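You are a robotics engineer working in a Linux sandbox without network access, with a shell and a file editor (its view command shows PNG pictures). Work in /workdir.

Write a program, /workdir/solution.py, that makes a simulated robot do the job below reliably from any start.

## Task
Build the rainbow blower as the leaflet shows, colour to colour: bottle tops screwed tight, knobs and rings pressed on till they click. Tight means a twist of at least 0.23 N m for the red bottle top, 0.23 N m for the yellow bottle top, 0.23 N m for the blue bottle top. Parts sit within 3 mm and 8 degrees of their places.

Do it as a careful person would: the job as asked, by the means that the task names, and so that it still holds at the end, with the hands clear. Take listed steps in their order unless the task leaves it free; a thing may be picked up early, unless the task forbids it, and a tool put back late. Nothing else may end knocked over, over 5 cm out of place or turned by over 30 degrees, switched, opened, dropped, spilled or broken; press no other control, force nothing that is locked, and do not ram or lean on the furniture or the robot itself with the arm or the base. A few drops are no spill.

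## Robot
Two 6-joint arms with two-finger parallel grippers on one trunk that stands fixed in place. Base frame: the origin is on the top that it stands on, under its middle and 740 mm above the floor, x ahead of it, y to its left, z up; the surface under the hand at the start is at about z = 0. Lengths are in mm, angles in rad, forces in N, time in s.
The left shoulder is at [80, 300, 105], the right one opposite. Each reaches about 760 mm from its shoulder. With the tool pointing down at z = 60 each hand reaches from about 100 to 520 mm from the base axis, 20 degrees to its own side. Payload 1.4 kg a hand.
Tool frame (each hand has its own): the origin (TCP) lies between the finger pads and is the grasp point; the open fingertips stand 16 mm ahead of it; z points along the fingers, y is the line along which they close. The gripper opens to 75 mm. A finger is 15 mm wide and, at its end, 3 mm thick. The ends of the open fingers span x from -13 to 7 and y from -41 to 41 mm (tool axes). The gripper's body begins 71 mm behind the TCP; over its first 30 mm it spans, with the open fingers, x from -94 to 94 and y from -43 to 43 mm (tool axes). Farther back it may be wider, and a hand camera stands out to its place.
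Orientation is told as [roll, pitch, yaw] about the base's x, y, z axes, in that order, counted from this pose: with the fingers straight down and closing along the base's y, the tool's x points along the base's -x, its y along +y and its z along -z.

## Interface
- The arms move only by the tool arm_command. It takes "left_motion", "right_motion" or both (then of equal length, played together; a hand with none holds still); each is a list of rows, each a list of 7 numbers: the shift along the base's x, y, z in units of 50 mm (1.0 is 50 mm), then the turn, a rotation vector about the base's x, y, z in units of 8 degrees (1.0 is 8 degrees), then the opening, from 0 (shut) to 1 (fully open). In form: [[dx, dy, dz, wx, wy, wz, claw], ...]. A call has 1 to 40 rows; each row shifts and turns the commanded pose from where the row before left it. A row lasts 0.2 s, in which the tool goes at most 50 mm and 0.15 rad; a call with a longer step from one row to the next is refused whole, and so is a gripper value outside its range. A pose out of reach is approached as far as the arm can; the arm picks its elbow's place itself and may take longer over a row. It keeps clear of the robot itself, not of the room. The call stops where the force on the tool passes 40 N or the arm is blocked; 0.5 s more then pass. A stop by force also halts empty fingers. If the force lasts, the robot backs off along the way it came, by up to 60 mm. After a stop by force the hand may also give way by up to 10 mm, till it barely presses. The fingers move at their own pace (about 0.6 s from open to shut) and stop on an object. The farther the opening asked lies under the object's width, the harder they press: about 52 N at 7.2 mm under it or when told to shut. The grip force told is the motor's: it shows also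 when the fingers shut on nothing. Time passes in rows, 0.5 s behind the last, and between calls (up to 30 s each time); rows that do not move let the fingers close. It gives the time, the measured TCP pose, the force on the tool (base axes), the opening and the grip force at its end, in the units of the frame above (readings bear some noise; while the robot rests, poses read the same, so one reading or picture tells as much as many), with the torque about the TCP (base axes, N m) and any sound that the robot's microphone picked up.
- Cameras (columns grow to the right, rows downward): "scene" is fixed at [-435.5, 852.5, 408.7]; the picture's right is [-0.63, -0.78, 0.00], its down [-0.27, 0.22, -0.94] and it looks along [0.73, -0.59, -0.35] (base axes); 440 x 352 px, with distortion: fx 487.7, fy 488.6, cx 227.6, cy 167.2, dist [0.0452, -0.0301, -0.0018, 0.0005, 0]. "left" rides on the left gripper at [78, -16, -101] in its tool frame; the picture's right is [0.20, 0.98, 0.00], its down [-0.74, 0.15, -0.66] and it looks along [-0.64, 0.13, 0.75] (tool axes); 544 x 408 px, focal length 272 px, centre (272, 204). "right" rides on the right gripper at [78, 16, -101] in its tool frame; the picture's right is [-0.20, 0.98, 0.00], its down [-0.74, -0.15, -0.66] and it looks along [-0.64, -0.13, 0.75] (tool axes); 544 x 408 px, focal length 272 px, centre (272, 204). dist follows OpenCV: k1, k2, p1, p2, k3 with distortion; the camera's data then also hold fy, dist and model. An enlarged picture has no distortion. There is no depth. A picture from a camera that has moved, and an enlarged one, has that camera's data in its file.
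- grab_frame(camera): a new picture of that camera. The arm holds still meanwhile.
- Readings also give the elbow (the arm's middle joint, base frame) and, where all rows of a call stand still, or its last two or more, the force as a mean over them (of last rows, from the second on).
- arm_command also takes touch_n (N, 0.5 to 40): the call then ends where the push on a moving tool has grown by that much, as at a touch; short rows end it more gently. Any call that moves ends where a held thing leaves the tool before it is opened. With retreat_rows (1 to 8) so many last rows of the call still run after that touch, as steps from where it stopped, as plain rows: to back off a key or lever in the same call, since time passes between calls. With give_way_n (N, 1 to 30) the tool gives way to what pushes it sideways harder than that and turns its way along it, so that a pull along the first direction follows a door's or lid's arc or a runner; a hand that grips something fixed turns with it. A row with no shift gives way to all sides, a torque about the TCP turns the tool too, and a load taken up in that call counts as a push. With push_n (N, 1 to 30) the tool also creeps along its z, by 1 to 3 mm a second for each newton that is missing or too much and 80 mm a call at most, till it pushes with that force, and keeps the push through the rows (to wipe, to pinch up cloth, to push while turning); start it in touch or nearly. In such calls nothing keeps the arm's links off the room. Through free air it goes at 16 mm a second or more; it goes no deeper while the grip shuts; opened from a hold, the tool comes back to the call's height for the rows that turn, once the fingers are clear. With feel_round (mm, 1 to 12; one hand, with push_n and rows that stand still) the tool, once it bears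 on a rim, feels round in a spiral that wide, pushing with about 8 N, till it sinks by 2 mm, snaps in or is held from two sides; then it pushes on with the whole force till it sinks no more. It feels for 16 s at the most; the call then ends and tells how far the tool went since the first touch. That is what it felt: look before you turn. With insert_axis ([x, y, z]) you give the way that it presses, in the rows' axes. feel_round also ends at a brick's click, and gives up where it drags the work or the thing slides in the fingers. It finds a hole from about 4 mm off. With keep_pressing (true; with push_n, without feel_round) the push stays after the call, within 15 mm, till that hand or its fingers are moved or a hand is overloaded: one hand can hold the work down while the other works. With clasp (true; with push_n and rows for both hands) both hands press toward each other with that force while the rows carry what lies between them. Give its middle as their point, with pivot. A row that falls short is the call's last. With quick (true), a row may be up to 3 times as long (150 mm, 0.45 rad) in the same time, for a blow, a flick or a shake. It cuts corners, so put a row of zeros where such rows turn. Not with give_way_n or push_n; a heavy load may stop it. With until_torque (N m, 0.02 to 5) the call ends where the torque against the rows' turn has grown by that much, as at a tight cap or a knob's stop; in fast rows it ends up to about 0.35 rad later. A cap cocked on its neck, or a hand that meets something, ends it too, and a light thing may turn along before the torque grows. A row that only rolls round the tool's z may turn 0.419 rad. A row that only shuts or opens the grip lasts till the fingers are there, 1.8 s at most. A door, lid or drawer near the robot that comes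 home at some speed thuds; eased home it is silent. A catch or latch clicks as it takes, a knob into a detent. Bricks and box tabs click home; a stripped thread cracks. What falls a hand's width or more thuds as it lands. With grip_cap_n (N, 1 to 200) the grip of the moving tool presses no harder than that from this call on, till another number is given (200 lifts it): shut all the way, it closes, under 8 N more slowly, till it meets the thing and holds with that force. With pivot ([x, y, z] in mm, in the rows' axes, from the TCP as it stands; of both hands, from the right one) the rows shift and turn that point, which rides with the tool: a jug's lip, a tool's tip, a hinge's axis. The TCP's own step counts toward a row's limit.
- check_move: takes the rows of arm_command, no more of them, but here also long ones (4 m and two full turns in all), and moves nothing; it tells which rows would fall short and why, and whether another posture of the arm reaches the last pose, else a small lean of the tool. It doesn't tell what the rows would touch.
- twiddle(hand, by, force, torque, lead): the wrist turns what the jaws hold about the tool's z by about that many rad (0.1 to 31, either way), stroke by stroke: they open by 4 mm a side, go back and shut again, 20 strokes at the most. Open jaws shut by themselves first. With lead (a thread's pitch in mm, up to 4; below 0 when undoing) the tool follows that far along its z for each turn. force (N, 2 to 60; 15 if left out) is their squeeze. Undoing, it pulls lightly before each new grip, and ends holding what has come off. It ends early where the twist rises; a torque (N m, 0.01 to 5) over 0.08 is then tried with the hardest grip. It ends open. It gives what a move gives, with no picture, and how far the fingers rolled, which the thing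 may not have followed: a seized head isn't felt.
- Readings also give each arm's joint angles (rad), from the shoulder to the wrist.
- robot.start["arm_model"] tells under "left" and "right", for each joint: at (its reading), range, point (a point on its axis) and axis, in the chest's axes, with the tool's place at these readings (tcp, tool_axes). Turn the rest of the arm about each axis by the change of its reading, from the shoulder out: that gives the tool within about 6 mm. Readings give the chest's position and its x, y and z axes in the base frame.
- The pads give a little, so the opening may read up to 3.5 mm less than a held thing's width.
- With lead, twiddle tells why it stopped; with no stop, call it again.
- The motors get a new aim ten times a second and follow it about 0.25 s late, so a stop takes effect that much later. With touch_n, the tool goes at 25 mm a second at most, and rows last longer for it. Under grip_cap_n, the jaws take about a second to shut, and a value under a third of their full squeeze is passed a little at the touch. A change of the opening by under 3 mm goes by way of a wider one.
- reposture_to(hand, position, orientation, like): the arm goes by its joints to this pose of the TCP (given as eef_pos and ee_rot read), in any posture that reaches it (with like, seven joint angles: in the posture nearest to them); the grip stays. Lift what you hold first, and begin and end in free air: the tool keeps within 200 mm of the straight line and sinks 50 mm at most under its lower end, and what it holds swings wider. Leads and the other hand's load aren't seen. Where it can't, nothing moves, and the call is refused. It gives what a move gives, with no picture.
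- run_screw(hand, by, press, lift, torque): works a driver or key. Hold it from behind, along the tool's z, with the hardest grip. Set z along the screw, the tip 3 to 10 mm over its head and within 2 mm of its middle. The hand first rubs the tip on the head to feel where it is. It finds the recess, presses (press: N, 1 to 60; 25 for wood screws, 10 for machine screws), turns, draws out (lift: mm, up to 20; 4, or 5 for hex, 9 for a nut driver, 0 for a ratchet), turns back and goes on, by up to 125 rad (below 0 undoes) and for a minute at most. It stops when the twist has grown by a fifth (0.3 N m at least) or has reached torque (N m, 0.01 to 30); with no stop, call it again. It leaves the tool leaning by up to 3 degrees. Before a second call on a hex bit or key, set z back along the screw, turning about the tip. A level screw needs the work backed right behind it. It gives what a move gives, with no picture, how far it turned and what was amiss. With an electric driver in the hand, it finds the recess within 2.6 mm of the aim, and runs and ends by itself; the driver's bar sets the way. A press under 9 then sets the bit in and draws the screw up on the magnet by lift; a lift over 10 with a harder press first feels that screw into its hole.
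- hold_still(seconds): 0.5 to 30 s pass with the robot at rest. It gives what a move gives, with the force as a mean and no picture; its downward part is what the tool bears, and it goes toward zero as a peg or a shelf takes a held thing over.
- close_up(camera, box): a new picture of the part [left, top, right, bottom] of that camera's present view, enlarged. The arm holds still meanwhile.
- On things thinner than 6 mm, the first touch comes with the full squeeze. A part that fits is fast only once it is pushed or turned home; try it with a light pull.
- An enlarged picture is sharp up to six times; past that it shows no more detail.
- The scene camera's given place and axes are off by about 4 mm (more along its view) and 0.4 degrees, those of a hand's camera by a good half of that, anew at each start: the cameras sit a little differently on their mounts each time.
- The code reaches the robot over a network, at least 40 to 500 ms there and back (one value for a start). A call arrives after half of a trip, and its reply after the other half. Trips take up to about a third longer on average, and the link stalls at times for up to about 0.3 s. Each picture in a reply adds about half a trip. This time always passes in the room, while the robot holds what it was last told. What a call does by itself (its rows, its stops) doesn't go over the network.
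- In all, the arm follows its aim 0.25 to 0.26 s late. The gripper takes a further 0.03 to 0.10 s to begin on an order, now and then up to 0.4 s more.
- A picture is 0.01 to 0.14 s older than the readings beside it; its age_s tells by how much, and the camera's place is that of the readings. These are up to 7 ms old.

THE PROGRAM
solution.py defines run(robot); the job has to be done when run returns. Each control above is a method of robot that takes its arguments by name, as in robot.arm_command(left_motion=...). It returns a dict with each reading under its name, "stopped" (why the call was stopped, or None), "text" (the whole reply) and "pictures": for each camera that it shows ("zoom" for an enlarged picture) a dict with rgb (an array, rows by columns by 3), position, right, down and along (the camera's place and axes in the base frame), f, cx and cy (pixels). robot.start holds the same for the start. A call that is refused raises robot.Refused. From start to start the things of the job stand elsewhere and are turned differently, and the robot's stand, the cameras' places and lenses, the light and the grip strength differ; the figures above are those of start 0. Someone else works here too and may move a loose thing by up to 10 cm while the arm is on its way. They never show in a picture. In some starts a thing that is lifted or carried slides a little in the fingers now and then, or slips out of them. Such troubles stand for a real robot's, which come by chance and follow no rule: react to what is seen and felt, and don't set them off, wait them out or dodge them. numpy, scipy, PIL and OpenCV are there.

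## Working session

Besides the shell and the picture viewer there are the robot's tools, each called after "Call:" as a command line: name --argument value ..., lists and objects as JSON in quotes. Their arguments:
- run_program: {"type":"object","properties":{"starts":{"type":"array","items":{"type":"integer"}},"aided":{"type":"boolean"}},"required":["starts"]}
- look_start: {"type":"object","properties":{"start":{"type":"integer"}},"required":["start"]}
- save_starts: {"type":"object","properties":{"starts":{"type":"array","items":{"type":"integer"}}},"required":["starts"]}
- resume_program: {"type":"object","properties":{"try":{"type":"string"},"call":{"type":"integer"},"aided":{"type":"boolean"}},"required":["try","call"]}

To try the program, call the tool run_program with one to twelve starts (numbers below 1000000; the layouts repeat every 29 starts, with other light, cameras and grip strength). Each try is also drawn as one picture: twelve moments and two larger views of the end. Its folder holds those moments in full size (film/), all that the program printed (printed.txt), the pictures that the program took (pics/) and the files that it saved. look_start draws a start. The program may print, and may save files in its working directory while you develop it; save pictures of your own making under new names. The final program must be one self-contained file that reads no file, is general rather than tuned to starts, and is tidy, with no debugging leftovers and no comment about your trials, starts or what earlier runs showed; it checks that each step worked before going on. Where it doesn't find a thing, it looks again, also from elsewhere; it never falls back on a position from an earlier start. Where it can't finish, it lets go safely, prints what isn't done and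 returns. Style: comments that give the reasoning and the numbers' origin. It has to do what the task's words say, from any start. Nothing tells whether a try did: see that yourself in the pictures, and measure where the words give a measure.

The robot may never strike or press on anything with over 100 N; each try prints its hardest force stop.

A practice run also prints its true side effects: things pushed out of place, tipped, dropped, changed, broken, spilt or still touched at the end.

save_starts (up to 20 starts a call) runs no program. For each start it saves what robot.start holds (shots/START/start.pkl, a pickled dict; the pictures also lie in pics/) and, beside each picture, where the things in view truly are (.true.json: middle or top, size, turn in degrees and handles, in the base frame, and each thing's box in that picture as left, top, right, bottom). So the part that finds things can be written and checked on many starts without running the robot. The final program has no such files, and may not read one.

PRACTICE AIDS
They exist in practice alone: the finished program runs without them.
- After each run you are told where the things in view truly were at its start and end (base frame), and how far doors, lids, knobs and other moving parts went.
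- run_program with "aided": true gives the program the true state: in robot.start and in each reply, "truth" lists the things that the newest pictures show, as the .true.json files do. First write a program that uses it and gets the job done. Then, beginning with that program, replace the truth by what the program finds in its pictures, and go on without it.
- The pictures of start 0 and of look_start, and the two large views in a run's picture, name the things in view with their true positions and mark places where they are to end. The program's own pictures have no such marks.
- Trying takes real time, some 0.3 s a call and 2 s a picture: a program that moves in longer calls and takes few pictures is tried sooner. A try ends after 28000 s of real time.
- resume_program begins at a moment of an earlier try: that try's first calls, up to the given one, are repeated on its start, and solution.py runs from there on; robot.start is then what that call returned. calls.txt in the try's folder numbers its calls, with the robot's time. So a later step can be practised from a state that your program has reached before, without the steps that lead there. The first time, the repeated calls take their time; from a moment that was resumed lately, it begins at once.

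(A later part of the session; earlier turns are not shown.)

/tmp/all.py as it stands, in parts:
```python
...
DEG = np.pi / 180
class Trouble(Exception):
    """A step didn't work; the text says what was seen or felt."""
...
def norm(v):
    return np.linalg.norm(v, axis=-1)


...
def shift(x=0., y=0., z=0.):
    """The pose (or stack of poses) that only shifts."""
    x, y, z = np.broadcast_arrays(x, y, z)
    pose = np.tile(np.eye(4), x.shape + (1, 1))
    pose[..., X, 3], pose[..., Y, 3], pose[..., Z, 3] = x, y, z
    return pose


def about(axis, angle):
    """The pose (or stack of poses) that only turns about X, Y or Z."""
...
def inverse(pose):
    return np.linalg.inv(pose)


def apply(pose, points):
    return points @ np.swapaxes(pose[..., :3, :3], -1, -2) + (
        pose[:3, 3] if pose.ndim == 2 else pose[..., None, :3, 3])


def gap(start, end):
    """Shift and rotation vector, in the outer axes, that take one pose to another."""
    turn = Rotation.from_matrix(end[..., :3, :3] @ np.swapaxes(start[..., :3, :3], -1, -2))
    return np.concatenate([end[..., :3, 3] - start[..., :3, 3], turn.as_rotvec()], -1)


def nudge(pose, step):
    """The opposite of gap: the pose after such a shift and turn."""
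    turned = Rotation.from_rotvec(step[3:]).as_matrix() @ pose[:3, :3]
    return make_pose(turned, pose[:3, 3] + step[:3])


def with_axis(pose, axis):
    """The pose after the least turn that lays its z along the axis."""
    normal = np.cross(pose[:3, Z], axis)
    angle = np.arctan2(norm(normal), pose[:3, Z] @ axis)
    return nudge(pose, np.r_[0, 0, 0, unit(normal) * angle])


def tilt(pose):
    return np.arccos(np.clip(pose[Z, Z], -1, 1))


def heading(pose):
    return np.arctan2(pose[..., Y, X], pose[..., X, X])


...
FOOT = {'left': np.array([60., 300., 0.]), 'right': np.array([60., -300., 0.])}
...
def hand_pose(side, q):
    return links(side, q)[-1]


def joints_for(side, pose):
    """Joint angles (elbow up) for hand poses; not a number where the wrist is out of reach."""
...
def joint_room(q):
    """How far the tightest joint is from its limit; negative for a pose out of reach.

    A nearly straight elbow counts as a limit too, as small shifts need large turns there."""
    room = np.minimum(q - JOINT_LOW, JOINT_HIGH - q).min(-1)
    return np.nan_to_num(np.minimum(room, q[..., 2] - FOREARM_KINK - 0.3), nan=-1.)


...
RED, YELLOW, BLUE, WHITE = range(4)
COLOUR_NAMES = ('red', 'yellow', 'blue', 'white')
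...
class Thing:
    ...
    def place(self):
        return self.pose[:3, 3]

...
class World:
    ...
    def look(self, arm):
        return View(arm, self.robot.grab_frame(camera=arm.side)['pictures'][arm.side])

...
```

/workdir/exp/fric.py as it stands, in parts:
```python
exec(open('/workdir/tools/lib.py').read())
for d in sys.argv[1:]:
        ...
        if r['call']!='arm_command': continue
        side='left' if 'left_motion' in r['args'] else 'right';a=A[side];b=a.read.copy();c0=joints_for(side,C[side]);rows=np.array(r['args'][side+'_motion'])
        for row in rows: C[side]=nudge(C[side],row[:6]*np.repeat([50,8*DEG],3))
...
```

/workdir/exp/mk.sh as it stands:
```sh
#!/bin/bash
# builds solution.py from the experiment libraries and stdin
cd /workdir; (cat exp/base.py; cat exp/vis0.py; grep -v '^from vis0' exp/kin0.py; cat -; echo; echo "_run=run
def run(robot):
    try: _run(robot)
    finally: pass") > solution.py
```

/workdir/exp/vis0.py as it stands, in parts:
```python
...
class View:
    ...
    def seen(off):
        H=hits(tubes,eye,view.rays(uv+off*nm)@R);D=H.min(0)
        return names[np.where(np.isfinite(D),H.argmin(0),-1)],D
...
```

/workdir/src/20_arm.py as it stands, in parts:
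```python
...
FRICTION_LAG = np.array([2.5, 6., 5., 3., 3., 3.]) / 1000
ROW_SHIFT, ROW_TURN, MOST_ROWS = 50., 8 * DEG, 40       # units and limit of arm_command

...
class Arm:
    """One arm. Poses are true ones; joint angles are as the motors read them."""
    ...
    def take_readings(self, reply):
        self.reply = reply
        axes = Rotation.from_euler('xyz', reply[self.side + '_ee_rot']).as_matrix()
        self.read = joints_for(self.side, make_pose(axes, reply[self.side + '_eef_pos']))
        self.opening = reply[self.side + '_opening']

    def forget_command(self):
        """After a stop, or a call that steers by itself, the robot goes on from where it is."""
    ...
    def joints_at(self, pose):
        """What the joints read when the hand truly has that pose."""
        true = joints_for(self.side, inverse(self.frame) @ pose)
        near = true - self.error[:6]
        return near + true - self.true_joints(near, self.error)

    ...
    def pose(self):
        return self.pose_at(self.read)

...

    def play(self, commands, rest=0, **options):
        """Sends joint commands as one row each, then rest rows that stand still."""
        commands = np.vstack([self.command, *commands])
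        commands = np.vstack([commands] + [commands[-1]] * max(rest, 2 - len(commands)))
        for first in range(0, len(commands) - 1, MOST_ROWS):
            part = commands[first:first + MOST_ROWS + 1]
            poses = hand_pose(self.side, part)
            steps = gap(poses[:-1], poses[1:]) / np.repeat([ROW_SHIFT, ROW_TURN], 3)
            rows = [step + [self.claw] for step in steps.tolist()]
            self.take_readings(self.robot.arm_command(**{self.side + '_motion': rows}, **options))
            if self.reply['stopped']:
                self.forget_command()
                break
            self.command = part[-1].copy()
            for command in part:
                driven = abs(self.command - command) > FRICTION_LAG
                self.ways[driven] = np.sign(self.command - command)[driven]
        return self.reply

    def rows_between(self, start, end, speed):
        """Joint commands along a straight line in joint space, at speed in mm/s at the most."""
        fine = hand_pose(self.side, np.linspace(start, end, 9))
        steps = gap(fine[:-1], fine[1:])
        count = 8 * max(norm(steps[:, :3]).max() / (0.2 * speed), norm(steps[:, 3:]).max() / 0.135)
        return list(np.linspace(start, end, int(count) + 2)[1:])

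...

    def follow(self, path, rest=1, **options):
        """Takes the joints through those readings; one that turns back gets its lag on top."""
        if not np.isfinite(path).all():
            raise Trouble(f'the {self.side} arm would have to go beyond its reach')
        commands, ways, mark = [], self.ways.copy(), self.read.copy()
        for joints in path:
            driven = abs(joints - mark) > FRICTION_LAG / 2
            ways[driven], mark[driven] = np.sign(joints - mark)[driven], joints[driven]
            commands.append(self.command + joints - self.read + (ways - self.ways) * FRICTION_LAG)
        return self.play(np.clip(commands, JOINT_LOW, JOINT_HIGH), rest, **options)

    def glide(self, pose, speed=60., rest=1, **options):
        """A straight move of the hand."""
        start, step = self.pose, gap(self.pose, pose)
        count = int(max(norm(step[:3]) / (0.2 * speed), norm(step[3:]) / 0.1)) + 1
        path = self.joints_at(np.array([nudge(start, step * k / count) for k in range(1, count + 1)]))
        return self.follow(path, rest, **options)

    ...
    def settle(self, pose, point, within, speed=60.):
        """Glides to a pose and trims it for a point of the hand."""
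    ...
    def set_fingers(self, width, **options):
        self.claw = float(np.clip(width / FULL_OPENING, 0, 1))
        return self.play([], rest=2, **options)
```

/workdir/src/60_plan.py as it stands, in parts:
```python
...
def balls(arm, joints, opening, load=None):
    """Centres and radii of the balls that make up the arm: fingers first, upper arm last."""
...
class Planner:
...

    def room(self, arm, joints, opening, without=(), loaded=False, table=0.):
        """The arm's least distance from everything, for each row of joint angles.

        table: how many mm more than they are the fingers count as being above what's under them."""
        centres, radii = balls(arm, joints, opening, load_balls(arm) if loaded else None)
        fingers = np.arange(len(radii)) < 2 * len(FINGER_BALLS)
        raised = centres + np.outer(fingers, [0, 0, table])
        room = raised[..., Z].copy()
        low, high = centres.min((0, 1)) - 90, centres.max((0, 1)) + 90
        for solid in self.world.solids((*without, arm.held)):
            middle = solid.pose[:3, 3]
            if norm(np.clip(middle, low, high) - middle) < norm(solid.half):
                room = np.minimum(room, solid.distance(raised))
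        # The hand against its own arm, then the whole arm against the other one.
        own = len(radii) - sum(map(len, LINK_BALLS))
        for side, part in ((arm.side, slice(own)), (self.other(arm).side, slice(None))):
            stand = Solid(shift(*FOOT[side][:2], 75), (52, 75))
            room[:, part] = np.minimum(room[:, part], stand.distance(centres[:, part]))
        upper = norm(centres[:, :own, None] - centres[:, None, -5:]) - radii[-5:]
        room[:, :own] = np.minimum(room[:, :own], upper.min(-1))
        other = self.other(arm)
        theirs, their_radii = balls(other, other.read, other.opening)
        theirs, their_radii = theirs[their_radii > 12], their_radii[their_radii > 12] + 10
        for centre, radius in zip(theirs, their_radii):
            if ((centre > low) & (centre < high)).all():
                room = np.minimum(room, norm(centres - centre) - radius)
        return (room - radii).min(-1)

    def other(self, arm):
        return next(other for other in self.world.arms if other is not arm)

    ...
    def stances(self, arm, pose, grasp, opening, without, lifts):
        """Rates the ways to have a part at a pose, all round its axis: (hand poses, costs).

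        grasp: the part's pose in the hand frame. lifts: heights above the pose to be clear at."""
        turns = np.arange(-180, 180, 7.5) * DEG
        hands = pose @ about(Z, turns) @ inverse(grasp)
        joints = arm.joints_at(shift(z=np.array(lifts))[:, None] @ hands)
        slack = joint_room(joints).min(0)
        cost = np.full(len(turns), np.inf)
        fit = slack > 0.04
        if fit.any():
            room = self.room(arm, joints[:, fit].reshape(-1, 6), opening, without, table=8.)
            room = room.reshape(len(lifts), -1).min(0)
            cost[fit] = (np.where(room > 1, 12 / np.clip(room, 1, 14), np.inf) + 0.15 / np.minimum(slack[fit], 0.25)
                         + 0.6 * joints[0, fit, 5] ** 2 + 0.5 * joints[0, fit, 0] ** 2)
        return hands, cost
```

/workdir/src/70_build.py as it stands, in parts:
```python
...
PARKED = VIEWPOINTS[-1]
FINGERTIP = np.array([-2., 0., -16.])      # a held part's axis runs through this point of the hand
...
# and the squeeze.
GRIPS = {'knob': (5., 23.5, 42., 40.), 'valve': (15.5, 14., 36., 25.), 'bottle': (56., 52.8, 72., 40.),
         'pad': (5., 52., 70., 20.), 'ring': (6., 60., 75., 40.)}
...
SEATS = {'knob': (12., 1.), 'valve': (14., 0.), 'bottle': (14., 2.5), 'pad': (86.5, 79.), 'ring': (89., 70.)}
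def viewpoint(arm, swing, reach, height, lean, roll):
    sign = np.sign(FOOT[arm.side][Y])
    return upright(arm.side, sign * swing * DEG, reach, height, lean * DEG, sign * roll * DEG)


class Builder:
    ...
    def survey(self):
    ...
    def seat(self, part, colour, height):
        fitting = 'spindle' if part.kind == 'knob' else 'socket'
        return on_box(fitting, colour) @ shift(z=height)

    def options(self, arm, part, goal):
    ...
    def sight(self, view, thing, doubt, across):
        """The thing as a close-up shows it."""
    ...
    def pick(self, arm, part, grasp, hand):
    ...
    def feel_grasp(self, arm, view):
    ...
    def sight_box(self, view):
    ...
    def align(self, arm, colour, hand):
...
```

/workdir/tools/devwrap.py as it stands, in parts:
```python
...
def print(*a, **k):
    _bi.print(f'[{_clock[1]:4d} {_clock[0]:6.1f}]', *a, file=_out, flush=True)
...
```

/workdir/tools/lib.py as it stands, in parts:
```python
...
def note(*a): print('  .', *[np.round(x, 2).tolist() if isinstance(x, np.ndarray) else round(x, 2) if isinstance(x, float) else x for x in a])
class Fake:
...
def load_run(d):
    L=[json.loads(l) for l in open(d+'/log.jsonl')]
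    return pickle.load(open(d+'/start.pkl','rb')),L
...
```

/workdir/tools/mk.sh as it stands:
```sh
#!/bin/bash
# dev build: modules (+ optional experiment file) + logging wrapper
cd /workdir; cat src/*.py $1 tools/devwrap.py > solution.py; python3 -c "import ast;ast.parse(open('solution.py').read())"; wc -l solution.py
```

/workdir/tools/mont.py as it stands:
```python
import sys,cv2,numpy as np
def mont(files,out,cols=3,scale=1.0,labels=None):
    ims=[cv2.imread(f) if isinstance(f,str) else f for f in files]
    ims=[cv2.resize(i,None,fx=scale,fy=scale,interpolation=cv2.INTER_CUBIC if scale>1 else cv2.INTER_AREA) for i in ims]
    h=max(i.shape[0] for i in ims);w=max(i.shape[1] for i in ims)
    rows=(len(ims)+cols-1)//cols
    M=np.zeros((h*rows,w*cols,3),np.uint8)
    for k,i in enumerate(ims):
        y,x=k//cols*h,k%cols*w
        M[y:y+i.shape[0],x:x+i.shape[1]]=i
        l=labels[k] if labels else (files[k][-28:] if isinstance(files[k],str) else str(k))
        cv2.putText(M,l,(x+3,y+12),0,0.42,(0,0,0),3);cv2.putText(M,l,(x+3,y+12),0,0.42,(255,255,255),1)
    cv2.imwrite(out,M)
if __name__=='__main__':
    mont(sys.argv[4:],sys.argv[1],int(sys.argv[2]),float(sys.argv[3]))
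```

```bash
cd /workdir && grep -v 'trim\|settle' runs/013_start12/out.txt | cut -c2-5,15-150 | sed -n '22,130p' | grep -v 'grasp\|\. box'
```

```text
  75  . down [-0.2, 0.3, 0.2] 165 [0.4, 0.6, 6.7] [-0.1, 0.06, 0.01]  
  76  .    TRUE box [198.0, -124.0, 23.0] 179.0
  76  .    TRUE check valve [208.0, -147.0, 46.0] 0 [32.0, 60.0] -32.0
  77  . in [-0.4, 1.0, 0.3] 165 [0.4, 0.6, 6.7] [-0.1, 0.06, 0.01]  
  80  .    TRUE box [198.0, -124.0, 23.0] 179.0
  80  .    TRUE check valve [208.0, -147.0, 46.0] 0 [32.0, 60.0] -32.0
  80yellow bottle top 3.4761082860782957 right 22 [526. -86.  -0.]
  83  . sight yellow bottle top 0.66 1.0 176 [3.66, 0.98, -0.69]
  87  . sight yellow bottle top 0.91 0.99 164 [4.74, 1.04, 0.13]
  90  . gripped 51.5 32.7
  91  . span 210.0
  94  . off [-6.15, -2.12, 11.04] 1.48
 101  . off [1.53, -0.03, 5.57] 0.65
 106  .    TRUE box [198.0, -124.0, 23.0] 179.0
 106  .    TRUE yellow bottle top [208.0, -147.0, 93.0] 1 [51.0, 136.0] -60.0
 106  . before [-0.2, -1.1, 18.1] -61 [0.9, 0.7, -1.1] [0.04, -0.03, -0.02]  
 107  . down [-0.4, -1.1, 16.3] -61 [0.1, -0.1, 0.9] [-0.01, 0.02, -0.06]  
 108  . down [-0.2, -0.9, 12.8] -61 [0.9, 0.5, -0.1] [0.0, 0.04, -0.06]  
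 109  . down [-0.5, -1.0, 11.0] -61 [0.5, -0.4, 1.6] [-0.06, 0.05, -0.04]  
 110  . down [-0.5, -1.0, 8.2] -61 [1.1, 1.6, 3.6] [-0.51, -0.06, 0.0]  
 111  . down [-0.6, -1.6, 8.1] -61 [1.4, 1.4, 4.8] [-0.44, 0.2, -0.02]  
 112  . down [-0.8, -1.8, 7.8] -61 [2.2, 2.6, 8.0] [-0.61, 0.4, -0.04]  
 113  .    TRUE box [198.0, -125.0, 24.0] 179.0
 113  .    TRUE yellow bottle top [208.0, -148.0, 83.0] 1 [41.0, 126.0] -61.0
 114  . in [-1.0, -0.7, 8.1] -61 [2.2, 2.6, 8.0] [-0.61, 0.4, -0.04]  
 115  . turn [-2.3, -0.3, 8.0] -81 [2.0, 2.6, 9.0] [-0.72, 0.41, -0.06]  
 116  . turn [-1.5, 0.5, 8.2] -101 [2.7, 2.2, 8.3] [-0.7, 0.69, 0.0]  
 117  . turn [-1.1, -1.4, 7.9] -121 [4.3, -1.0, 9.2] [-0.32, 1.09, 0.02]  
 118  . turn [-1.6, -0.9, 7.5] -140 [1.5, -0.3, 6.1] [0.05, 0.14, 0.02]  
 119  . turn [-1.9, -0.2, 7.8] -160 [1.1, -0.5, 6.9] [0.05, 0.24, 0.02]  
 120  . turn [-2.3, -0.9, 7.4] 179 [0.5, -4.5, 4.8] [0.47, 0.72, 0.04]  
 121  . turn [-1.9, -0.9, 7.1] 160 [0.0, -3.5, 5.3] [0.05, 0.23, 0.04]  
 122  . turn [-1.8, -1.0, 6.9] 139 [-1.2, -4.1, 3.7] [0.5, 0.05, 0.03]  
 123  . turn [-2.0, -1.1, 6.5] 120 [-0.9, -2.8, 5.2] [0.59, 0.03, 0.07]  
 124  . turn [-2.1, 0.3, 6.3] 100 [-2.9, -3.9, 4.8] [0.53, -0.3, 0.08]  
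 125  .    TRUE box [198.0, -124.0, 23.0] 179.0
 125  .    TRUE yellow bottle top [208.0, -146.0, 82.0] 0 [39.0, 124.0] 101.0
 130  .    TRUE box [198.0, -124.0, 23.0] 179.0
 130  .    TRUE yellow bottle top [208.0, -147.0, 81.0] 0 [39.0, 123.0] 101.0
 131  . sight yellow bottle top 0.91 1.0 162 [-3.34, -1.57, 2.21]
 134  . regrip [1.1, 0.1, 6.0] -61 [0.8, -0.4, -0.1] [-0.04, 0.07, -0.01]  
 135  . pressed [1.1, 0.1, 6.1] -61 [2.9, 0.7, 3.4] [-0.19, 0.24, -0.01]  
 136  . turn [1.3, 0.1, 6.1] -81 [3.5, -0.5, 4.5] [-0.19, 0.25, 0.06]  
 137  . turn [1.4, 0.3, 5.9] -101 [1.6, 0.1, 2.7] [-0.03, 0.13, 0.01]  
 138  . turn [1.6, 0.3, 5.7] -121 [1.6, -1.7, 4.3] [0.36, 0.16, 0.1]  
 139  . turn [1.6, -0.2, 5.4] -141 [0.8, -2.4, 3.1] [-0.03, 0.11, 0.04]  
 140  . turn [1.5, -0.6, 5.2] -161 [2.1, -4.0, 0.7] [0.43, 0.05, 0.05]  
 141  . turn [1.1, -1.4, 5.0] 179 [0.4, -3.1, 0.2] [0.35, 0.04, 0.04]  
 142  . turn [1.0, -1.8, 4.7] 159 [-1.2, -4.2, 0.9] [0.41, -0.1, 0.06]  
 143  . turn [0.2, -1.3, 4.3] 139 [-2.1, -2.9, 0.6] [0.31, -0.23, 0.01]  
 144  . turn [0.7, -0.1, 4.0] 122 [-4.4, -3.1, 0.1] [0.37, -0.68, -0.03]  
 145  . turn [4.8, -3.0, 6.6] 119 [-3.7, -2.8, 1.0] [0.56, -0.99, 0.0]  
 146  .    TRUE box [199.0, -126.0, 26.0] -180.0
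 146  .    TRUE yellow bottle top [209.0, -145.0, 83.0] 3 [40.0, 127.0] -77.0
 151  .    TRUE box [199.0, -127.0, 23.0] -180.0
 151  .    TRUE yellow bottle top [209.0, -149.0, 80.0] 0 [38.0, 122.0] -75.0
 152  . sight yellow bottle top 0.6 0.26 38 [10.73, -10.46, 4.05]
 154  . regrip [-8.5, 6.2, 4.6] -42 [-2.1, -1.6, 0.1] [0.19, -0.13, -0.02]  
 155  . pressed [-8.3, 5.7, 4.4] -41 [-0.5, -1.1, 3.7] [-0.04, 0.12, 0.01]  
 156  . turn [-6.6, 6.9, 4.5] -61 [0.4, -2.9, 2.7] [0.37, -0.48, 0.11]  
 157  . turn [-5.3, 8.2, 4.4] -80 [-1.9, -3.1, 3.5] [0.35, -0.78, 0.02]  
 158  . turn [-2.4, 9.1, 4.2] -100 [-2.9, -0.8, 2.2] [0.12, -0.76, 0.11]  
 159  . turn [0.4, 8.6, 4.5] -120 [-4.1, -1.2, 4.1] [-0.12, -0.69, 0.05]  
 160  . turn [2.8, 6.8, 3.7] -140 [-3.7, -2.9, 5.8] [-0.29, -0.33, 0.02]  
 161  . turn [4.7, 3.9, 3.9] -160 [-3.7, -4.4, 4.8] [-0.16, -0.13, 0.04]  
 162  . turn [6.0, 0.3, 3.9] 180 [-3.7, -5.2, 3.4] [0.13, -0.34, 0.05]  
 163  . turn [5.4, -3.9, 3.8] 159 [-4.6, -4.8, 5.7] [0.39, -0.21, 0.01]  
 164  . turn [2.7, -7.3, 4.2] 140 [-5.7, -4.9, 4.8] [0.44, -0.44, -0.01]  
 165  . turn [-0.5, -8.9, 3.4] 120 [-8.7, -5.3, 3.6] [0.39, -0.87, -0.04]  
 166  .    TRUE box [199.0, -126.0, 23.0] -180.0
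 166  .    TRUE yellow bottle top [209.0, -147.0, 79.0] 1 [37.0, 121.0] 86.0
 171  .    TRUE box [200.0, -127.0, 23.0] -179.0
 171  .    TRUE yellow bottle top [210.0, -149.0, 79.0] 0 [37.0, 121.0] 165.0
 172  . sight yellow bottle top 0.71 0.26 36 [-0.66, 0.59, 0.91]
 174  . regrip [-10.3, 12.7, 6.5] -40 [0.0, -0.8, 0.1] [-0.15, 0.19, 0.07]  
 175  . pressed [-10.7, 12.5, 6.2] -41 [1.7, 0.3, 4.9] [-0.16, 0.31, 0.03]  
 176  . turn [-6.8, 16.3, 6.0] -60 [-1.7, -2.1, 2.8] [0.31, -0.46, 0.11]  
 177  . turn [-0.1, 16.6, 6.8] -79 [-3.7, -2.4, 2.8] [0.22, -0.83, 0.13]  
 178  . turn [4.9, 10.5, 7.3] -98 [-4.8, -1.5, 3.7] [-0.18, -0.82, 0.14]  
 179  . turn [2.8, -7.5, 9.3] -117 [-4.9, 4.0, 3.2] [-0.5, -0.66, 0.15]  
 180  . turn [-9.3, -7.0, 6.3] -137 [-3.2, 2.4, 1.7] [-0.51, -0.33, 0.12]  
 181  . turn [-3.9, -11.0, 6.9] -156 [-5.9, 0.8, 1.9] [-0.46, -0.2, 0.18]  
 182  . turn [-2.3, -16.5, 7.6] -175 [-7.9, 1.6, 2.9] [-0.51, -0.14, 0.13]  
 183  . turn [-2.5, -23.6, 8.1] 166 [-8.6, 1.2, 4.7] [-0.48, 0.08, 0.11]  
 184  . turn [-16.5, -25.2, 8.3] 146 [-9.3, 2.9, 4.6] [-0.52, 0.02, -0.02]  
 185  . turn [-27.5, -25.4, 8.6] 126 [-6.6, 3.2, 6.1] [-0.35, 0.54, 0.03]  
 186  .    TRUE box [242.0, -115.0, 27.0] 166.0
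 186  .    TRUE yellow bottle top [246.0, -143.0, 79.0] 4 [35.0, 124.0] -30.0
 191  .    TRUE box [241.0, -73.0, 23.0] 152.0
 191  .    TRUE yellow bottle top [239.0, -97.0, 77.0] 0 [35.0, 119.0] -95.0
 192  . sight yellow bottle top 0.0 0.0 0 [0.0, 0.0, 0.0]
 194  . regrip [60.9, 24.8, 8.6] -36 [1.4, 0.4, 1.3] [0.01, -0.02, 0.01]  
 195  . pressed [61.4, 26.2, 5.6] -36 [1.0, 0.5, 1.5] [-0.01, 0.03, -0.05]  
```

```bash
cd /workdir && cut -c2-5,15-150 runs/013_start3/out.txt | sed -n '4,60p'
```

```text
  48  . sight check valve 0.95 0.99 98 [0.64, -1.03, 0.4]
  49  . settle [0.44, -0.54, -1.13]
  49  . trim [0.44, -0.54]
  51  . sight check valve 0.94 0.98 103 [0.34, -1.28, 0.51]
  52  . settle [1.87, -0.48, -0.11]
  52  . trim [1.87, -0.48]
  53  . trim [1.18, -0.08]
  54  . gripped 13.1 24.0
  58  . grasp check valve 0.12 6 [-0.85, -0.32, -0.71, 0.09, -0.01, -0.05] [-8.32, 0.01, -28.54]
  58  . box 0.99 364 [-0.16, -0.82, 0.59, -0.23, -0.44, -0.02]
  58  . off [-3.5, 2.87, 15.55] 0.25
  59  . settle [-0.02, 0.22, -1.02]
  59  . trim [-0.02, 0.22]
  61  . grasp check valve 0.75 36 [0.79, -1.05, 0.74, -0.25, -0.17, 0.14] [-7.53, -1.05, -27.8]
  61  . box 0.98 407 [-1.16, -1.56, 0.65, -0.25, -0.4, -0.09]
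  61  . off [0.28, 0.28, 8.98] 0.26
  62  . settle [0.77, 0.55, 0.42]
  62  . trim [0.77, 0.55]
  63  . trim [0.61, 0.36]
  64  . trim [0.08, 0.07]
  65  .    TRUE box [310.0, -147.0, 23.0] -98.0
  65  .    TRUE check valve [333.0, -141.0, 62.0] 0 [48.0, 76.0] 113.0
  65  . before [0.1, -0.1, 15.6] 61 [-1.0, 2.4, 0.3] [-0.01, -0.01, -0.03]  
  66  . down [0.5, -0.6, 14.8] 61 [0.1, 0.1, 1.6] [-0.01, 0.01, 0.02]  
  67  . down [0.3, -0.4, 11.2] 61 [-0.4, 0.4, 1.1] [0.05, 0.07, -0.03]  
  68  . down [0.2, -0.1, 11.0] 61 [-0.4, 1.0, 3.0] [0.03, 0.07, -0.05]  
  69  . down [-0.3, -0.3, 4.7] 61 [0.8, -0.2, 1.4] [0.03, 0.04, 0.03]  
  70  . down [0.2, -0.2, 3.4] 61 [0.0, -0.3, 1.4] [0.05, 0.03, -0.02]  
  71  . down [0.2, 0.1, 1.5] 61 [0.2, -0.6, 1.1] [0.06, 0.05, -0.03]  
  72  . down [-0.1, 0.2, -0.5] 61 [0.1, 1.2, 3.6] [0.05, 0.07, -0.05]  
  73  . down [0.1, 0.0, -0.6] 61 [-0.2, 0.9, 2.8] [0.06, 0.1, -0.03]  
  74  . down [0.1, 0.1, -0.8] 61 [0.0, -1.2, 6.4] [0.07, 0.1, -0.03]  
  75  .    TRUE box [310.0, -147.0, 23.0] -98.0
  75  .    TRUE check valve [333.0, -141.0, 46.0] 1 [32.0, 60.0] 113.0
  76  . grasp check valve 0.0 0 [0.0, 0.0, -0.0, 0.0, -0.0, -0.0] [-7.53, -1.05, -27.8]
  76  . box 0.99 438 [-0.42, -1.03, 0.27, -0.19, -0.38, -0.01]
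  76  . in [0.7, -0.5, -0.4] 61 [0.0, -1.2, 6.4] [0.07, 0.1, -0.03]  
  79  .    TRUE box [306.0, -139.0, 27.0] -100.0
  79  .    TRUE check valve [327.0, -134.0, 52.0] 5 [36.0, 67.0] 111.0
  79yellow bottle top inf left 0 [ 456. -395.   -1.]
```

```bash
cd /workdir && cat > exp/stiff.py <<'E'
exec(open('/workdir/tools/lib.py').read())
def jac(side,q):
    P=hand_pose(side,q+np.vstack([np.zeros(6),np.eye(6)*1e-5]));J=gap(P[0],P[1:]).T/1e-5;J[:3]/=1000;return J
for d in sys.argv[1:]:
    s,L=load_run(d);A={k:Arm(Fake(s),k) for k in FOOT};C={k:hand_pose(k,a.read) for k,a in A.items()};D={k:[] for k in FOOT}
    for r in L:
        if r['call']!='arm_command': continue
        side='left' if 'left_motion' in r['args'] else 'right';a=A[side];rows=np.array(r['args'][side+'_motion'])
        for row in rows: C[side]=nudge(C[side],row[:6]*np.repeat([50,8*DEG],3))
        a.take_readings(r);c=joints_for(side,C[side])
        if r['stopped']: print('stop',r['n']);break
        if r['n']>143 and '013_start12' in d: break
        D[side].append(np.r_[c-a.read,-jac(side,a.read).T@np.r_[r[side+'_force'],r[side+'_torque']],r['n']])
    for side in D:
        E=np.array(D[side])
        if len(E)<30: continue
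        o=[]
        for j in range(6):
            k,b=np.polyfit(E[:,j],E[:,6+j],1);res=E[:,6+j]-k*E[:,j]-b
            o.append(f'k{k:5.1f} b{b:5.2f} r{res.std():.2f}/{E[:,6+j].std():.2f}')
        print(d[-8:],side,len(E),' | '.join(o))
E
python3 exp/stiff.py runs/013_start{3,10,12} runs/012_start{0,10,12}; grep 'turn\|TRUE\|span' runs/013_start10/out.txt | cut -c2-5,15-150 | tail -16
```

```text
3_start3 left 32 k 13.5 b 0.03 r0.21/0.22 | k 60.9 b-0.19 r0.89/1.15 | k 62.0 b 0.11 r0.81/1.13 | k -7.1 b-0.12 r0.66/0.66 | k -4.5 b 0.02 r0.09/0.09 | k  1.9 b 0.00 r0.06/0.06
_start10 left 61 k 35.3 b 0.10 r0.37/0.40 | k-10.3 b 0.40 r0.81/0.82 | k 35.0 b 0.48 r0.85/1.03 | k-25.5 b 0.05 r0.69/0.74 | k -2.4 b-0.00 r0.11/0.11 | k  3.4 b-0.01 r0.08/0.08
_start12 right 79 k 30.3 b 0.06 r0.24/0.27 | k 14.7 b 0.18 r0.52/0.54 | k 59.4 b 0.35 r0.64/0.97 | k -9.0 b-0.01 r0.57/0.58 | k -3.2 b-0.01 r0.13/0.13 | k  4.3 b-0.00 r0.08/0.08
2_start0 left 132 k  9.9 b 0.04 r0.17/0.18 | k 27.5 b 0.10 r0.53/0.60 | k 58.6 b 0.07 r0.48/0.83 | k -5.9 b-0.01 r0.40/0.41 | k  0.4 b 0.01 r0.10/0.10 | k  1.0 b-0.00 r0.04/0.04
_start10 right 74 k 35.6 b-0.01 r0.19/0.22 | k 19.8 b 0.09 r0.57/0.61 | k 73.1 b 0.07 r0.55/0.93 | k -5.7 b 0.04 r0.55/0.56 | k -9.4 b-0.01 r0.09/0.10 | k  2.5 b 0.00 r0.06/0.06
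_start12 right 130 k 19.6 b-0.04 r0.19/0.20 | k 31.5 b 0.12 r0.55/0.64 | k 69.8 b 0.11 r0.51/0.88 | k -7.5 b-0.01 r0.42/0.42 | k  0.7 b-0.01 r0.11/0.11 | k  3.3 b 0.00 r0.05/0.05
  80  .    TRUE box [225.0, -76.0, 23.0] 141.0
  80  .    TRUE check valve [292.0, -160.0, 46.0] 0 [32.0, 60.0] -153.0
  90  . span 97.5
 104  .    TRUE box [225.0, -76.0, 23.0] 141.0
 104  .    TRUE red bottle top [293.0, -160.0, 90.0] 0 [47.0, 132.0] 109.0
 111  .    TRUE box [225.0, -76.0, 23.0] 141.0
 111  .    TRUE red bottle top [292.0, -160.0, 83.0] 0 [41.0, 125.0] 108.0
 113  . turn [-0.2, 1.1, 9.8] -141 [-0.1, -2.5, 4.0] [0.1, 0.13, 0.04]  
 114  . turn [0.3, 1.6, 9.8] -160 [-0.2, -2.2, 3.1] [0.21, 0.05, 0.02]  
 115  . turn [0.7, 1.5, 9.3] 180 [-2.6, 2.5, 1.1] [0.12, 0.03, 0.09]  
 116  . turn [0.9, 1.1, 8.9] 160 [-4.2, 4.9, -0.4] [-0.06, -0.26, 0.08]  
 117  .    TRUE box [225.0, -76.0, 23.0] 141.0
 117  .    TRUE red bottle top [292.0, -160.0, 82.0] 0 [40.0, 124.0] 28.0
 122  .    TRUE box [225.0, -76.0, 23.0] 141.0
 122  .    TRUE red bottle top [292.0, -160.0, 82.0] 0 [40.0, 124.0] 26.0
   rf.follow(path, rest, **options)
```

```bash
cd /workdir && cat > exp/stiff2.py <<'E'
exec(open('/workdir/tools/lib.py').read())
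def jac(side,q):
    P=hand_pose(side,q+np.vstack([np.zeros(6),np.eye(6)*1e-5]));J=gap(P[0],P[1:]).T/1e-5;J[:3]/=1000;return J
d=sys.argv[1];lo,hi=map(int,sys.argv[2:4])
s,L=load_run(d);A={k:Arm(Fake(s),k) for k in FOOT};C={k:hand_pose(k,a.read) for k,a in A.items()}
for r in L:
    if r['call']!='arm_command': continue
    side='left' if 'left_motion' in r['args'] else 'right';a=A[side];rows=np.array(r['args'][side+'_motion'])
    for row in rows: C[side]=nudge(C[side],row[:6]*np.repeat([50,8*DEG],3))
    a.take_readings(r);c=joints_for(side,C[side])
    if lo<=r['n']<=hi: print(r['n'],((c-a.read)*1000).round(),(-jac(side,a.read).T@np.r_[r[side+'_force'],r[side+'_torque']]).round(2),(gap(hand_pose(side,a.read),C[side])*[1,1,1,1e3,1e3,1e3]).round(),r[side+'_force'],r[side+'_torque'])
print(a.read)
E
python3 exp/stiff2.py runs/012_start12 130 137; python3 exp/stiff2.py runs/013_start12 107 120
```

```text
130 [ -0.   9.  11. -14.   7.  -3.] [ 0.2   0.62  0.64 -0.14  0.11 -0.02] [-1.  0. -5. -5.  8. -1.] [0.7, -0.9, 3.3] [-0.07, 0.02, -0.01]
131 [  0.  11.  11. -15.   7.  -3.] [-0.09  0.24  0.29 -0.05 -0.03 -0.01] [-1.  0. -5. -5.  8. -1.] [-0.3, -0.1, 1.4] [-0.07, -0.03, 0.02]
132 [  1.   7.   7. -10.   7.  -2.] [-0.17  0.23  0.18 -0.09 -0.13  0.04] [-1.  0. -3. -3.  8.  1.] [-0.8, -0.4, 1.2] [-0.01, 0.0, -0.01]
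133 [-1.  9.  5. -8.  7. -2.] [-0.17  0.27  0.17 -0.18 -0.09  0.  ] [-1.  0. -3. -5.  8.  0.] [-0.7, -0.7, 1.6] [-0.05, -0.02, 0.02]
134 [  1.  11.   9. -12.   9.  -2.] [ 0.3   0.84  0.66 -0.15  0.12 -0.  ] [-2. -0. -4. -6. 11.  2.] [0.9, -1.8, 3.7] [0.11, 0.04, -0.03]
135 [  1.  13.  18. -24.   7.  -3.] [ 0.01  1.37  1.67  0.1  -0.07  0.02] [-2. -0. -7. -7.  9.  1.] [0.0, -0.5, 6.5] [-0.02, 0.04, 0.0]
136 [  3.  17.  28. -36.   7.  -4.] [-0.02  1.89  2.38  0.15 -0.12  0.03] [ -2.  -0. -10.  -7.   9.   1.] [-0.1, -0.4, 9.2] [-0.09, 0.06, 0.01]
137 [  2.  19.  38. -49.   7.  -3.] [-0.17  2.43  3.12  0.33 -0.1   0.04] [ -2.  -0. -13.  -7.   9.   1.] [-0.8, -0.1, 11.4] [-0.06, -0.1, -0.02]
[ 0.87 -0.24  2.13  1.04  0.01 -0.13]
107 [-2.  4.  2. -5.  1. 14.] [ 0.09  0.16  0.21 -0.01 -0.01  0.06] [ 1.  1. -1.  4. -2. 11.] [0.1, -0.1, 0.9] [-0.01, 0.02, -0.06]
108 [-3.  3.  0. -4.  2. 14.] [ 0.14 -0.07  0.18  0.21  0.01  0.03] [ 1.  1. -1.  6. -3. 10.] [0.9, 0.5, -0.1] [0.0, 0.04, -0.06]
109 [-1.  4.  5. -8.  1. 13.] [ 0.18  0.24  0.36 -0.04  0.07  0.07] [ 1.  1. -2.  4. -2. 11.] [0.5, -0.4, 1.6] [-0.06, 0.05, -0.04]
110 [-1.  4.  5. -9.  1. 13.] [-0.05  0.39  1.09  0.19  0.24  0.03] [ 1.  1. -2.  4. -2. 11.] [1.1, 1.6, 3.6] [-0.51, -0.06, 0.0]
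111 [ -2.   4.  17. -19.   0.  13.] [0.05 0.47 1.28 0.07 0.03 0.09] [ 1.  1. -5.  2. -1. 10.] [1.4, 1.4, 4.8] [-0.44, 0.2, -0.02]
112 [ -4.  11.  24. -24.   2.  18.] [ 0.03  0.82  2.2   0.19 -0.13  0.13] [ 1.  0. -8. -0.  4. 12.] [2.2, 2.6, 8.0] [-0.61, 0.4, -0.04]
115 [ -4.   8.  26. -24.   6.  16.] [ 0.02  0.92  2.48  0.24 -0.08  0.16] [ 0.  0. -8.  1.  6. 11.] [2.0, 2.6, 9.0] [-0.72, 0.41, -0.06]
116 [  4.  11.  25. -27.  -7.   9.] [ 0.13  0.56  2.27  0.23 -0.11  0.19] [  1.   1.  -8. -10.  -2.  10.] [2.7, 2.2, 8.3] [-0.7, 0.69, 0.0]
117 [  7.   9.  24. -20. -14.  18.] [ 0.83  0.73  2.4   0.14 -0.05  0.28] [  1.  -1.  -8. -19.  -9.  18.] [4.3, -1.0, 9.2] [-0.32, 1.09, 0.02]
118 [ 10.   5.  26. -23. -19.   0.] [ 0.27  1.11  2.09  0.58  0.01 -0.02] [  1.  -1.  -8. -17.  -8.   1.] [1.5, -0.3, 6.1] [0.05, 0.14, 0.02]
119 [ 10.   9.  25. -24. -18.  -1.] [ 0.23  1.22  2.23  0.5  -0.03  0.04] [  1.  -0.  -8. -17.  -6.   1.] [1.1, -0.5, 6.9] [0.05, 0.24, 0.02]
120 [  6.  25.  10. -12. -11.  11.] [ 0.64  0.97  0.83 -0.45 -0.23  0.2 ] [  1.   0.  -7. -29.   2.  10.] [0.5, -4.5, 4.8] [0.47, 0.72, 0.04]
[ 1.17 -0.79  2.29  1.09  0.    0.24]
```

```bash
cd /workdir && python3 - <<'E'
p='src/20_arm.py';s=open(p).read()
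old=s[s.index("    def play"):s.index("            part = commands[first")]
new='''    def play(self, commands, rest=0, **options):
        """Sends joint commands as rows, split where too long for one, then rest rows that stand still."""
        ends = [self.command, *commands]
        commands = [self.command] + [row for a, b in zip(ends, ends[1:]) for row in self.rows_between(a, b)]
        commands = np.array(commands + commands[-1:] * max(rest, 2 - len(commands)))
        for first in range(0, len(commands) - 1, MOST_ROWS):
'''
s=s.replace(old,new)
old=s[s.index("    def rows_between"):s.index("    def follow")]
new='''    def rows_between(self, start, end):
        """Joint commands along a straight line in joint space, a safe tenth under a row's limits."""
        fine = hand_pose(self.side, np.linspace(start, end, 9))
        steps = gap(fine[:-1], fine[1:])
        count = 8 * max(norm(steps[:, :3]).max() / 45, norm(steps[:, 3:]).max() / 0.135)
        return list(np.linspace(start, end, int(count) + 2)[1:])

    def travel(self, corners):
        """A free move through corners in joint space; it ends a few millimetres off."""
        self.play(np.repeat(corners, 2, axis=0))       # a row's pause keeps each corner from being cut
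        if self.reply['stopped']:
            raise Trouble(f'the {self.side} arm was stopped: {self.reply["stopped"]}')

'''
s=s.replace(old,new)
s=s.replace("""        self.opening = reply[self.side + '_opening']
""","""        self.opening = reply[self.side + '_opening']
        self.force, self.torque = (np.array(reply[f'{self.side}_{name}']) for name in ('force', 'torque'))
""")
open(p,'w').write(s)

p='src/60_plan.py';s=open(p).read()
s=s.replace("def room(self, arm, joints, opening, without=(), loaded=False, table=0.):","def room(self, arm, joints, opening, without=(), loaded=False, table=0., alone=False):")
s=s.replace("theirs, their_radii = balls(other, other.read, other.opening)","theirs, their_radii = balls(other, viewpoint(other, *PARKED) if alone else other.read, other.opening)")
s=s.replace("opening, without, table=8.)","opening, without, table=8., alone=True)")
open(p,'w').write(s)
p='src/70_build.py';s=open(p).read()
s=s.replace("'valve': (15.5, 14., 36., 25.)","'valve': (18., 14., 36., 25.)")
open(p,'w').write(s)
E
cat > exp/e2.py <<'E'
def tr(robot,part):
    for t in robot.truth or []:
        if t['name']=='air box': note('   TRUE box',t['centre'],t['yaw'])
        if t['name'].endswith(str(part).split()[-1]) and (part.kind=='valve' or t['name'].startswith(COLOUR_NAMES[part.colour])):
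            if part.kind!='valve' or t['centre'][2]>20: note('   TRUE',t['name'],t['centre'],t['tilt'],t['foot_top_z'],t['yaw'])
def status(B,arm,box,part,colour,tag):
    r=arm.reply;rel=inverse(box.pose@B.seat(part,colour,0))@arm.pose@arm.grasp
    note(tag,rel[:3,3].round(1),round(heading(rel)/DEG),np.array(r[arm.side+'_force']),np.array(r[arm.side+'_torque']),r['stopped'] or '',[l for l in r['text'].split('\n') if not l.startswith(('left','right','chest','time'))] or '')
def stroke(B,arm,part,goal,grasp):
    hands,cost=B.planner.stances(arm,goal,grasp,72,(part,),(0,12))
    ok=np.isfinite(cost);n=len(ok);best=(0,0)
    for i in range(n):
        k=0
        while k<n and ok[(i-k)%n]: k+=1
        best=max(best,(k,i))
    return hands[best[1]],(best[0]-1)*7.5*DEG
def turned(pose,grasp,angles):
    return pose@grasp@about(Z,angles)@inverse(grasp)
def run(robot):
    B=Builder(robot);B.survey();W=B.world
    LIM={225:0.9,198:0.45,310:2.0}.get(robot.start['truth'][0]['centre'][0],0.45);note('LIM',LIM)
    def best(part,colour):
        goal=W.box.pose@B.seat(part,colour,SEATS[part.kind][1])
        return min((o for a in W.arms for o in B.options(a,part,goal)),key=lambda o:o[0])+(part,goal)
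    def score(c):
        b=best(next(p for p in W.parts if p.colour==c and p.kind=='bottle'),c)
        return sum(best(p,c)[0] for p in W.parts if p.colour==c and p.kind!='knob')-(2*stroke(B,b[1],b[5],b[6],b[2])[1] if b[0]<99 else 0)
    colour=min(range(3),key=score)
    for kind in ('valve','bottle','pad','ring'):
        cost,arm,grasp,take,put,part,goal=min((best(p,colour) for p in W.parts if p.kind==kind and p.colour in(WHITE,colour)),key=lambda o:o[0])
        print(part,cost,arm.side,round(tilt(grasp)/DEG),part.place.round())
        if not np.isfinite(cost): return
        B.pick(arm,part,grasp,take)
        if arm.opening<5: return
        if kind=='bottle': put,span=stroke(B,arm,part,goal,arm.grasp);note('span',span/DEG)
        box=B.align(arm,colour,put)
        v=W.look(arm);tr(robot,part)
        status(B,arm,box,part,colour,'before')
        for k in range(20):
            arm.glide(shift(z=-3)@arm.pose,speed=15,rest=2)
            status(B,arm,box,part,colour,'down')
            if arm.reply['stopped'] or arm.force[2]>{'ring':30,'bottle':9}.get(kind,3.5) or 'snap' in arm.reply['text']: break
        v=W.look(arm);tr(robot,part);B.feel_grasp(arm,v);box=B.sight_box(v);status(B,arm,box,part,colour,'in')
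        if kind=='bottle':
          total=0
          for n in range(8):
            tight=False;done=0
            while True:
                step=(22 if total<560*DEG else 10)*DEG
                k=np.linspace(0,1,5)[1:]
                ease=np.r_[0.25*arm.force[:2],np.clip(0.7*(arm.force[2]-14),-3,3),0.012*arm.torque[:2],0]
                path=arm.joints_at(np.array([nudge(p,ease*f) for p,f in zip(turned(arm.pose,arm.grasp,-step*k),k)]))
                if joint_room(path).min()<0.03 or done>span-step: break
                arm.follow(path,rest=3);done+=step;total+=step
                status(B,arm,box,part,colour,'turn %d'%(total/DEG))
                if arm.reply['stopped'] or arm.torque[2]>LIM or 'crack' in arm.reply['text']: tight=True;break
            v=W.look(arm);tr(robot,part)
            arm.glide(shift(z=0.9*arm.force[2])@arm.pose,rest=2);status(B,arm,box,part,colour,'eased')
            if tight: break
            arm.set_fingers(75)
            ax=shift(*(arm.pose@arm.grasp)[:3,3])
            arm.follow(arm.joints_at(ax@about(Z,np.linspace(0,done,int(done/.1)+2)[1:])@inverse(ax)@arm.pose))
            v=W.look(arm);tr(robot,part);arm.held=None
            part.pose=ax;seen=B.sight(v,part,[3,3,2,.008,.008,1],100);arm.held=part
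            side=seen.place-apply(arm.pose,grasp[:3,3]);aim=with_axis(arm.pose@grasp,[0,0,1]);aim[:3,3]=seen.place
            arm.settle(aim@inverse(grasp),FINGERTIP,1)
            arm.grasp=inverse(arm.pose)@seen.pose
            arm.set_fingers(0);status(B,arm,box,part,colour,'regrip')
            arm.glide(shift(z=-12)@arm.pose,rest=3);status(B,arm,box,part,colour,'pressed')
        arm.set_fingers(min(75,GRIPS[kind][1]+(6 if kind=='valve' else 14)))
        part.pose=goal;arm.held=None
        arm.glide(shift(z=40)@arm.pose)
        v=W.look(arm);tr(robot,part)
E
tools/mk.sh exp/e2.py
```

```text
1409 solution.py
```

Call:
run_program --starts '[3,10,12]' --aided true

```text
start 3: the program ran to its end; ended at 327 s after 237 calls; force stops 0; side effects: none; picture: runs/014_start3/film.png
truly, at the start (base frame, mm): air box middle [310.0, -147.0, 23.0], turned -98.0 degrees; check valve middle [492.0, 112.0, 14.0], turned 151.0 degrees; red terry pad middle [160.0, -377.0, 7.0], turned 61.0 degrees; check valve middle [216.0, 154.0, 14.0], turned 164.0 degrees; yellow terry pad middle [352.0, -378.0, 7.0], turned -23.0 degrees; check valve middle [213.0, 238.0, 14.0], turned 105.0 degrees; blue terry pad middle [207.0, -462.0, 7.0], turned -159.0 degrees; red bottle top middle [135.0, -182.0, 42.0], turned -178.0 degrees; red clamp ring middle [375.0, 84.0, 11.0], turned 64.0 degrees; yellow tap knob middle [525.0, -475.0, 10.0], turned 21.0 degrees; yellow bottle top middle [455.0, -394.0, 42.0], turned -101.0 degrees; yellow clamp ring middle [139.0, -43.0, 11.0], turned 128.0 degrees; blue tap knob middle [313.0, -536.0, 10.0], turned -155.0 degrees; blue bottle top middle [517.0, -162.0, 42.0], turned -1.0 degrees; blue clamp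 ring middle [383.0, 232.0, 11.0], turned 31.0 degrees; bottle top holder middle [445.0, -150.0, 11.0], turned -90.0 degrees
truly, at the end (base frame, mm): air box middle [311.0, -148.0, 23.0], turned -98.0 degrees; check valve middle [334.0, -142.0, 46.0], turned 113.0 degrees; red terry pad middle [160.0, -377.0, 7.0], turned 61.0 degrees; check valve middle [216.0, 154.0, 14.0], turned 164.0 degrees; yellow terry pad middle [334.0, -142.0, 120.0], turned 21.0 degrees; check valve middle [213.0, 238.0, 14.0], turned 105.0 degrees; blue terry pad middle [207.0, -462.0, 7.0], turned -159.0 degrees; red tap knob middle [54.0, -515.0, 10.0], turned 44.0 degrees; red bottle top middle [135.0, -182.0, 42.0], turned -178.0 degrees; red clamp ring middle [375.0, 84.0, 11.0], turned 64.0 degrees; yellow tap knob middle [525.0, -475.0, 10.0], turned 21.0 degrees; yellow bottle top middle [334.0, -141.0, 78.0], turned 167.0 degrees; yellow clamp ring middle [334.0, -141.0, 120.0], turned 89.0 degrees; blue tap knob middle [313.0, -536.0, 10.0], turned -155.0 degrees; blue bottle top middle [517.0, -162.0, 42.0], turned -1.0 degrees; blue clamp ring middle [383.0, 232.0, 11.0], turned 31.0 degrees
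real 347 cpu 27 sim 327 calls 237

start 10: the program ran to its end; ended at 381 s after 220 calls; force stops 0; side effects: none; picture: runs/014_start10/film.png
truly, at the start (base frame, mm): air box middle [225.0, -76.0, 23.0], turned 141.0 degrees; check valve middle [470.0, 95.0, 14.0], turned -86.0 degrees; red terry pad middle [408.0, -434.0, 7.0], turned -7.0 degrees; check valve middle [109.0, 114.0, 14.0], turned 70.0 degrees; yellow terry pad middle [305.0, -457.0, 7.0], turned 177.0 degrees; check valve middle [228.0, 238.0, 14.0], turned -78.0 degrees; blue terry pad middle [338.0, -330.0, 7.0], turned -133.0 degrees; red tap knob middle [554.0, -231.0, 10.0], turned 93.0 degrees; red bottle top middle [433.0, 38.0, 42.0], turned 87.0 degrees; red clamp ring middle [321.0, 353.0, 11.0], turned 166.0 degrees; yellow tap knob middle [477.0, -284.0, 10.0], turned -3.0 degrees; yellow bottle top middle [549.0, -169.0, 42.0], turned -75.0 degrees; yellow clamp ring middle [401.0, 151.0, 11.0], turned 7.0 degrees; blue tap knob middle [178.0, -426.0, 10.0], turned 109.0 degrees; blue bottle top middle [535.0, 152.0, 42.0], turned 65.0 degrees; blue clamp ring middle [264.0, 123.0, 11.0], turned -6.0 degrees
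truly, at the end (base frame, mm): air box middle [226.0, -76.0, 23.0], turned 141.0 degrees; red terry pad middle [293.0, -159.0, 122.0], turned 48.0 degrees; check valve middle [109.0, 114.0, 14.0], turned 70.0 degrees; yellow terry pad middle [305.0, -457.0, 7.0], turned 177.0 degrees; check valve middle [293.0, -160.0, 46.0], turned -154.0 degrees; blue terry pad middle [338.0, -330.0, 7.0], turned -133.0 degrees; red tap knob middle [554.0, -231.0, 10.0], turned 93.0 degrees; red bottle top middle [293.0, -160.0, 80.0], turned 134.0 degrees; red clamp ring middle [293.0, -160.0, 122.0], turned 89.0 degrees; yellow tap knob middle [477.0, -284.0, 10.0], turned -3.0 degrees; yellow bottle top middle [549.0, -169.0, 42.0], turned -75.0 degrees; yellow clamp ring middle [401.0, 151.0, 11.0], turned 7.0 degrees; blue tap knob middle [178.0, -426.0, 10.0], turned 109.0 degrees; blue bottle top middle [535.0, 152.0, 42.0], turned 65.0 degrees; bottle top holder middle [442.0, -109.0, 11.0], turned -88.0 degrees; leaflet middle [697.0, -92.0, 133.0], turned -90.0 degrees
real 366 cpu 28 sim 380 calls 220

start 12: the program ran to its end; ended at 401 s after 254 calls; force stops 0; side effects: none; picture: runs/014_start12/film.png
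truly, at the start (base frame, mm): air box middle [198.0, -124.0, 23.0], turned 179.0 degrees; check valve middle [93.0, 183.0, 14.0], turned -67.0 degrees; check valve middle [512.0, 14.0, 14.0], turned 22.0 degrees; yellow terry pad middle [556.0, -311.0, 7.0], turned 174.0 degrees; check valve middle [255.0, -17.0, 14.0], turned -15.0 degrees; blue terry pad middle [346.0, -313.0, 7.0], turned -169.0 degrees; red tap knob middle [195.0, -259.0, 10.0], turned -52.0 degrees; red bottle top middle [531.0, 233.0, 42.0], turned 67.0 degrees; red clamp ring middle [295.0, 357.0, 11.0], turned -149.0 degrees; yellow tap knob middle [333.0, -425.0, 10.0], turned -87.0 degrees; yellow bottle top middle [526.0, -84.0, 42.0], turned 174.0 degrees; yellow clamp ring middle [269.0, 98.0, 11.0], turned 131.0 degrees; blue tap knob middle [364.0, 42.0, 10.0], turned 103.0 degrees; blue bottle top middle [532.0, -174.0, 42.0], turned -39.0 degrees; blue clamp ring middle [268.0, 201.0, 11.0], turned -48.0 degrees; bottle top holder middle [445.0, -50.0, 11.0], turned -90.0 degrees
truly, at the end (base frame, mm): air box middle [198.0, -125.0, 23.0], turned 180.0 degrees; check valve middle [93.0, 183.0, 14.0], turned -67.0 degrees; red terry pad middle [228.0, -441.0, 7.0], turned 13.0 degrees; check valve middle [512.0, 14.0, 14.0], turned 22.0 degrees; yellow terry pad middle [207.0, -148.0, 119.0], turned -137.0 degrees; check valve middle [208.0, -147.0, 46.0], turned -25.0 degrees; blue terry pad middle [346.0, -313.0, 7.0], turned -169.0 degrees; red bottle top middle [531.0, 233.0, 42.0], turned 67.0 degrees; red clamp ring middle [295.0, 357.0, 11.0], turned -149.0 degrees; yellow tap knob middle [333.0, -425.0, 10.0], turned -87.0 degrees; yellow bottle top middle [208.0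, -147.0, 77.0], turned -71.0 degrees; yellow clamp ring middle [208.0, -147.0, 119.0], turned 119.0 degrees; blue tap knob middle [364.0, 42.0, 10.0], turned 103.0 degrees; blue bottle top middle [532.0, -174.0, 42.0], turned -39.0 degrees; blue clamp ring middle [268.0, 201.0, 11.0], turned -48.0 degrees; bottle top holder middle [445.0, -50.0, 11.0], turned -90.0 degrees
real 407 cpu 26 sim 400 calls 254
```

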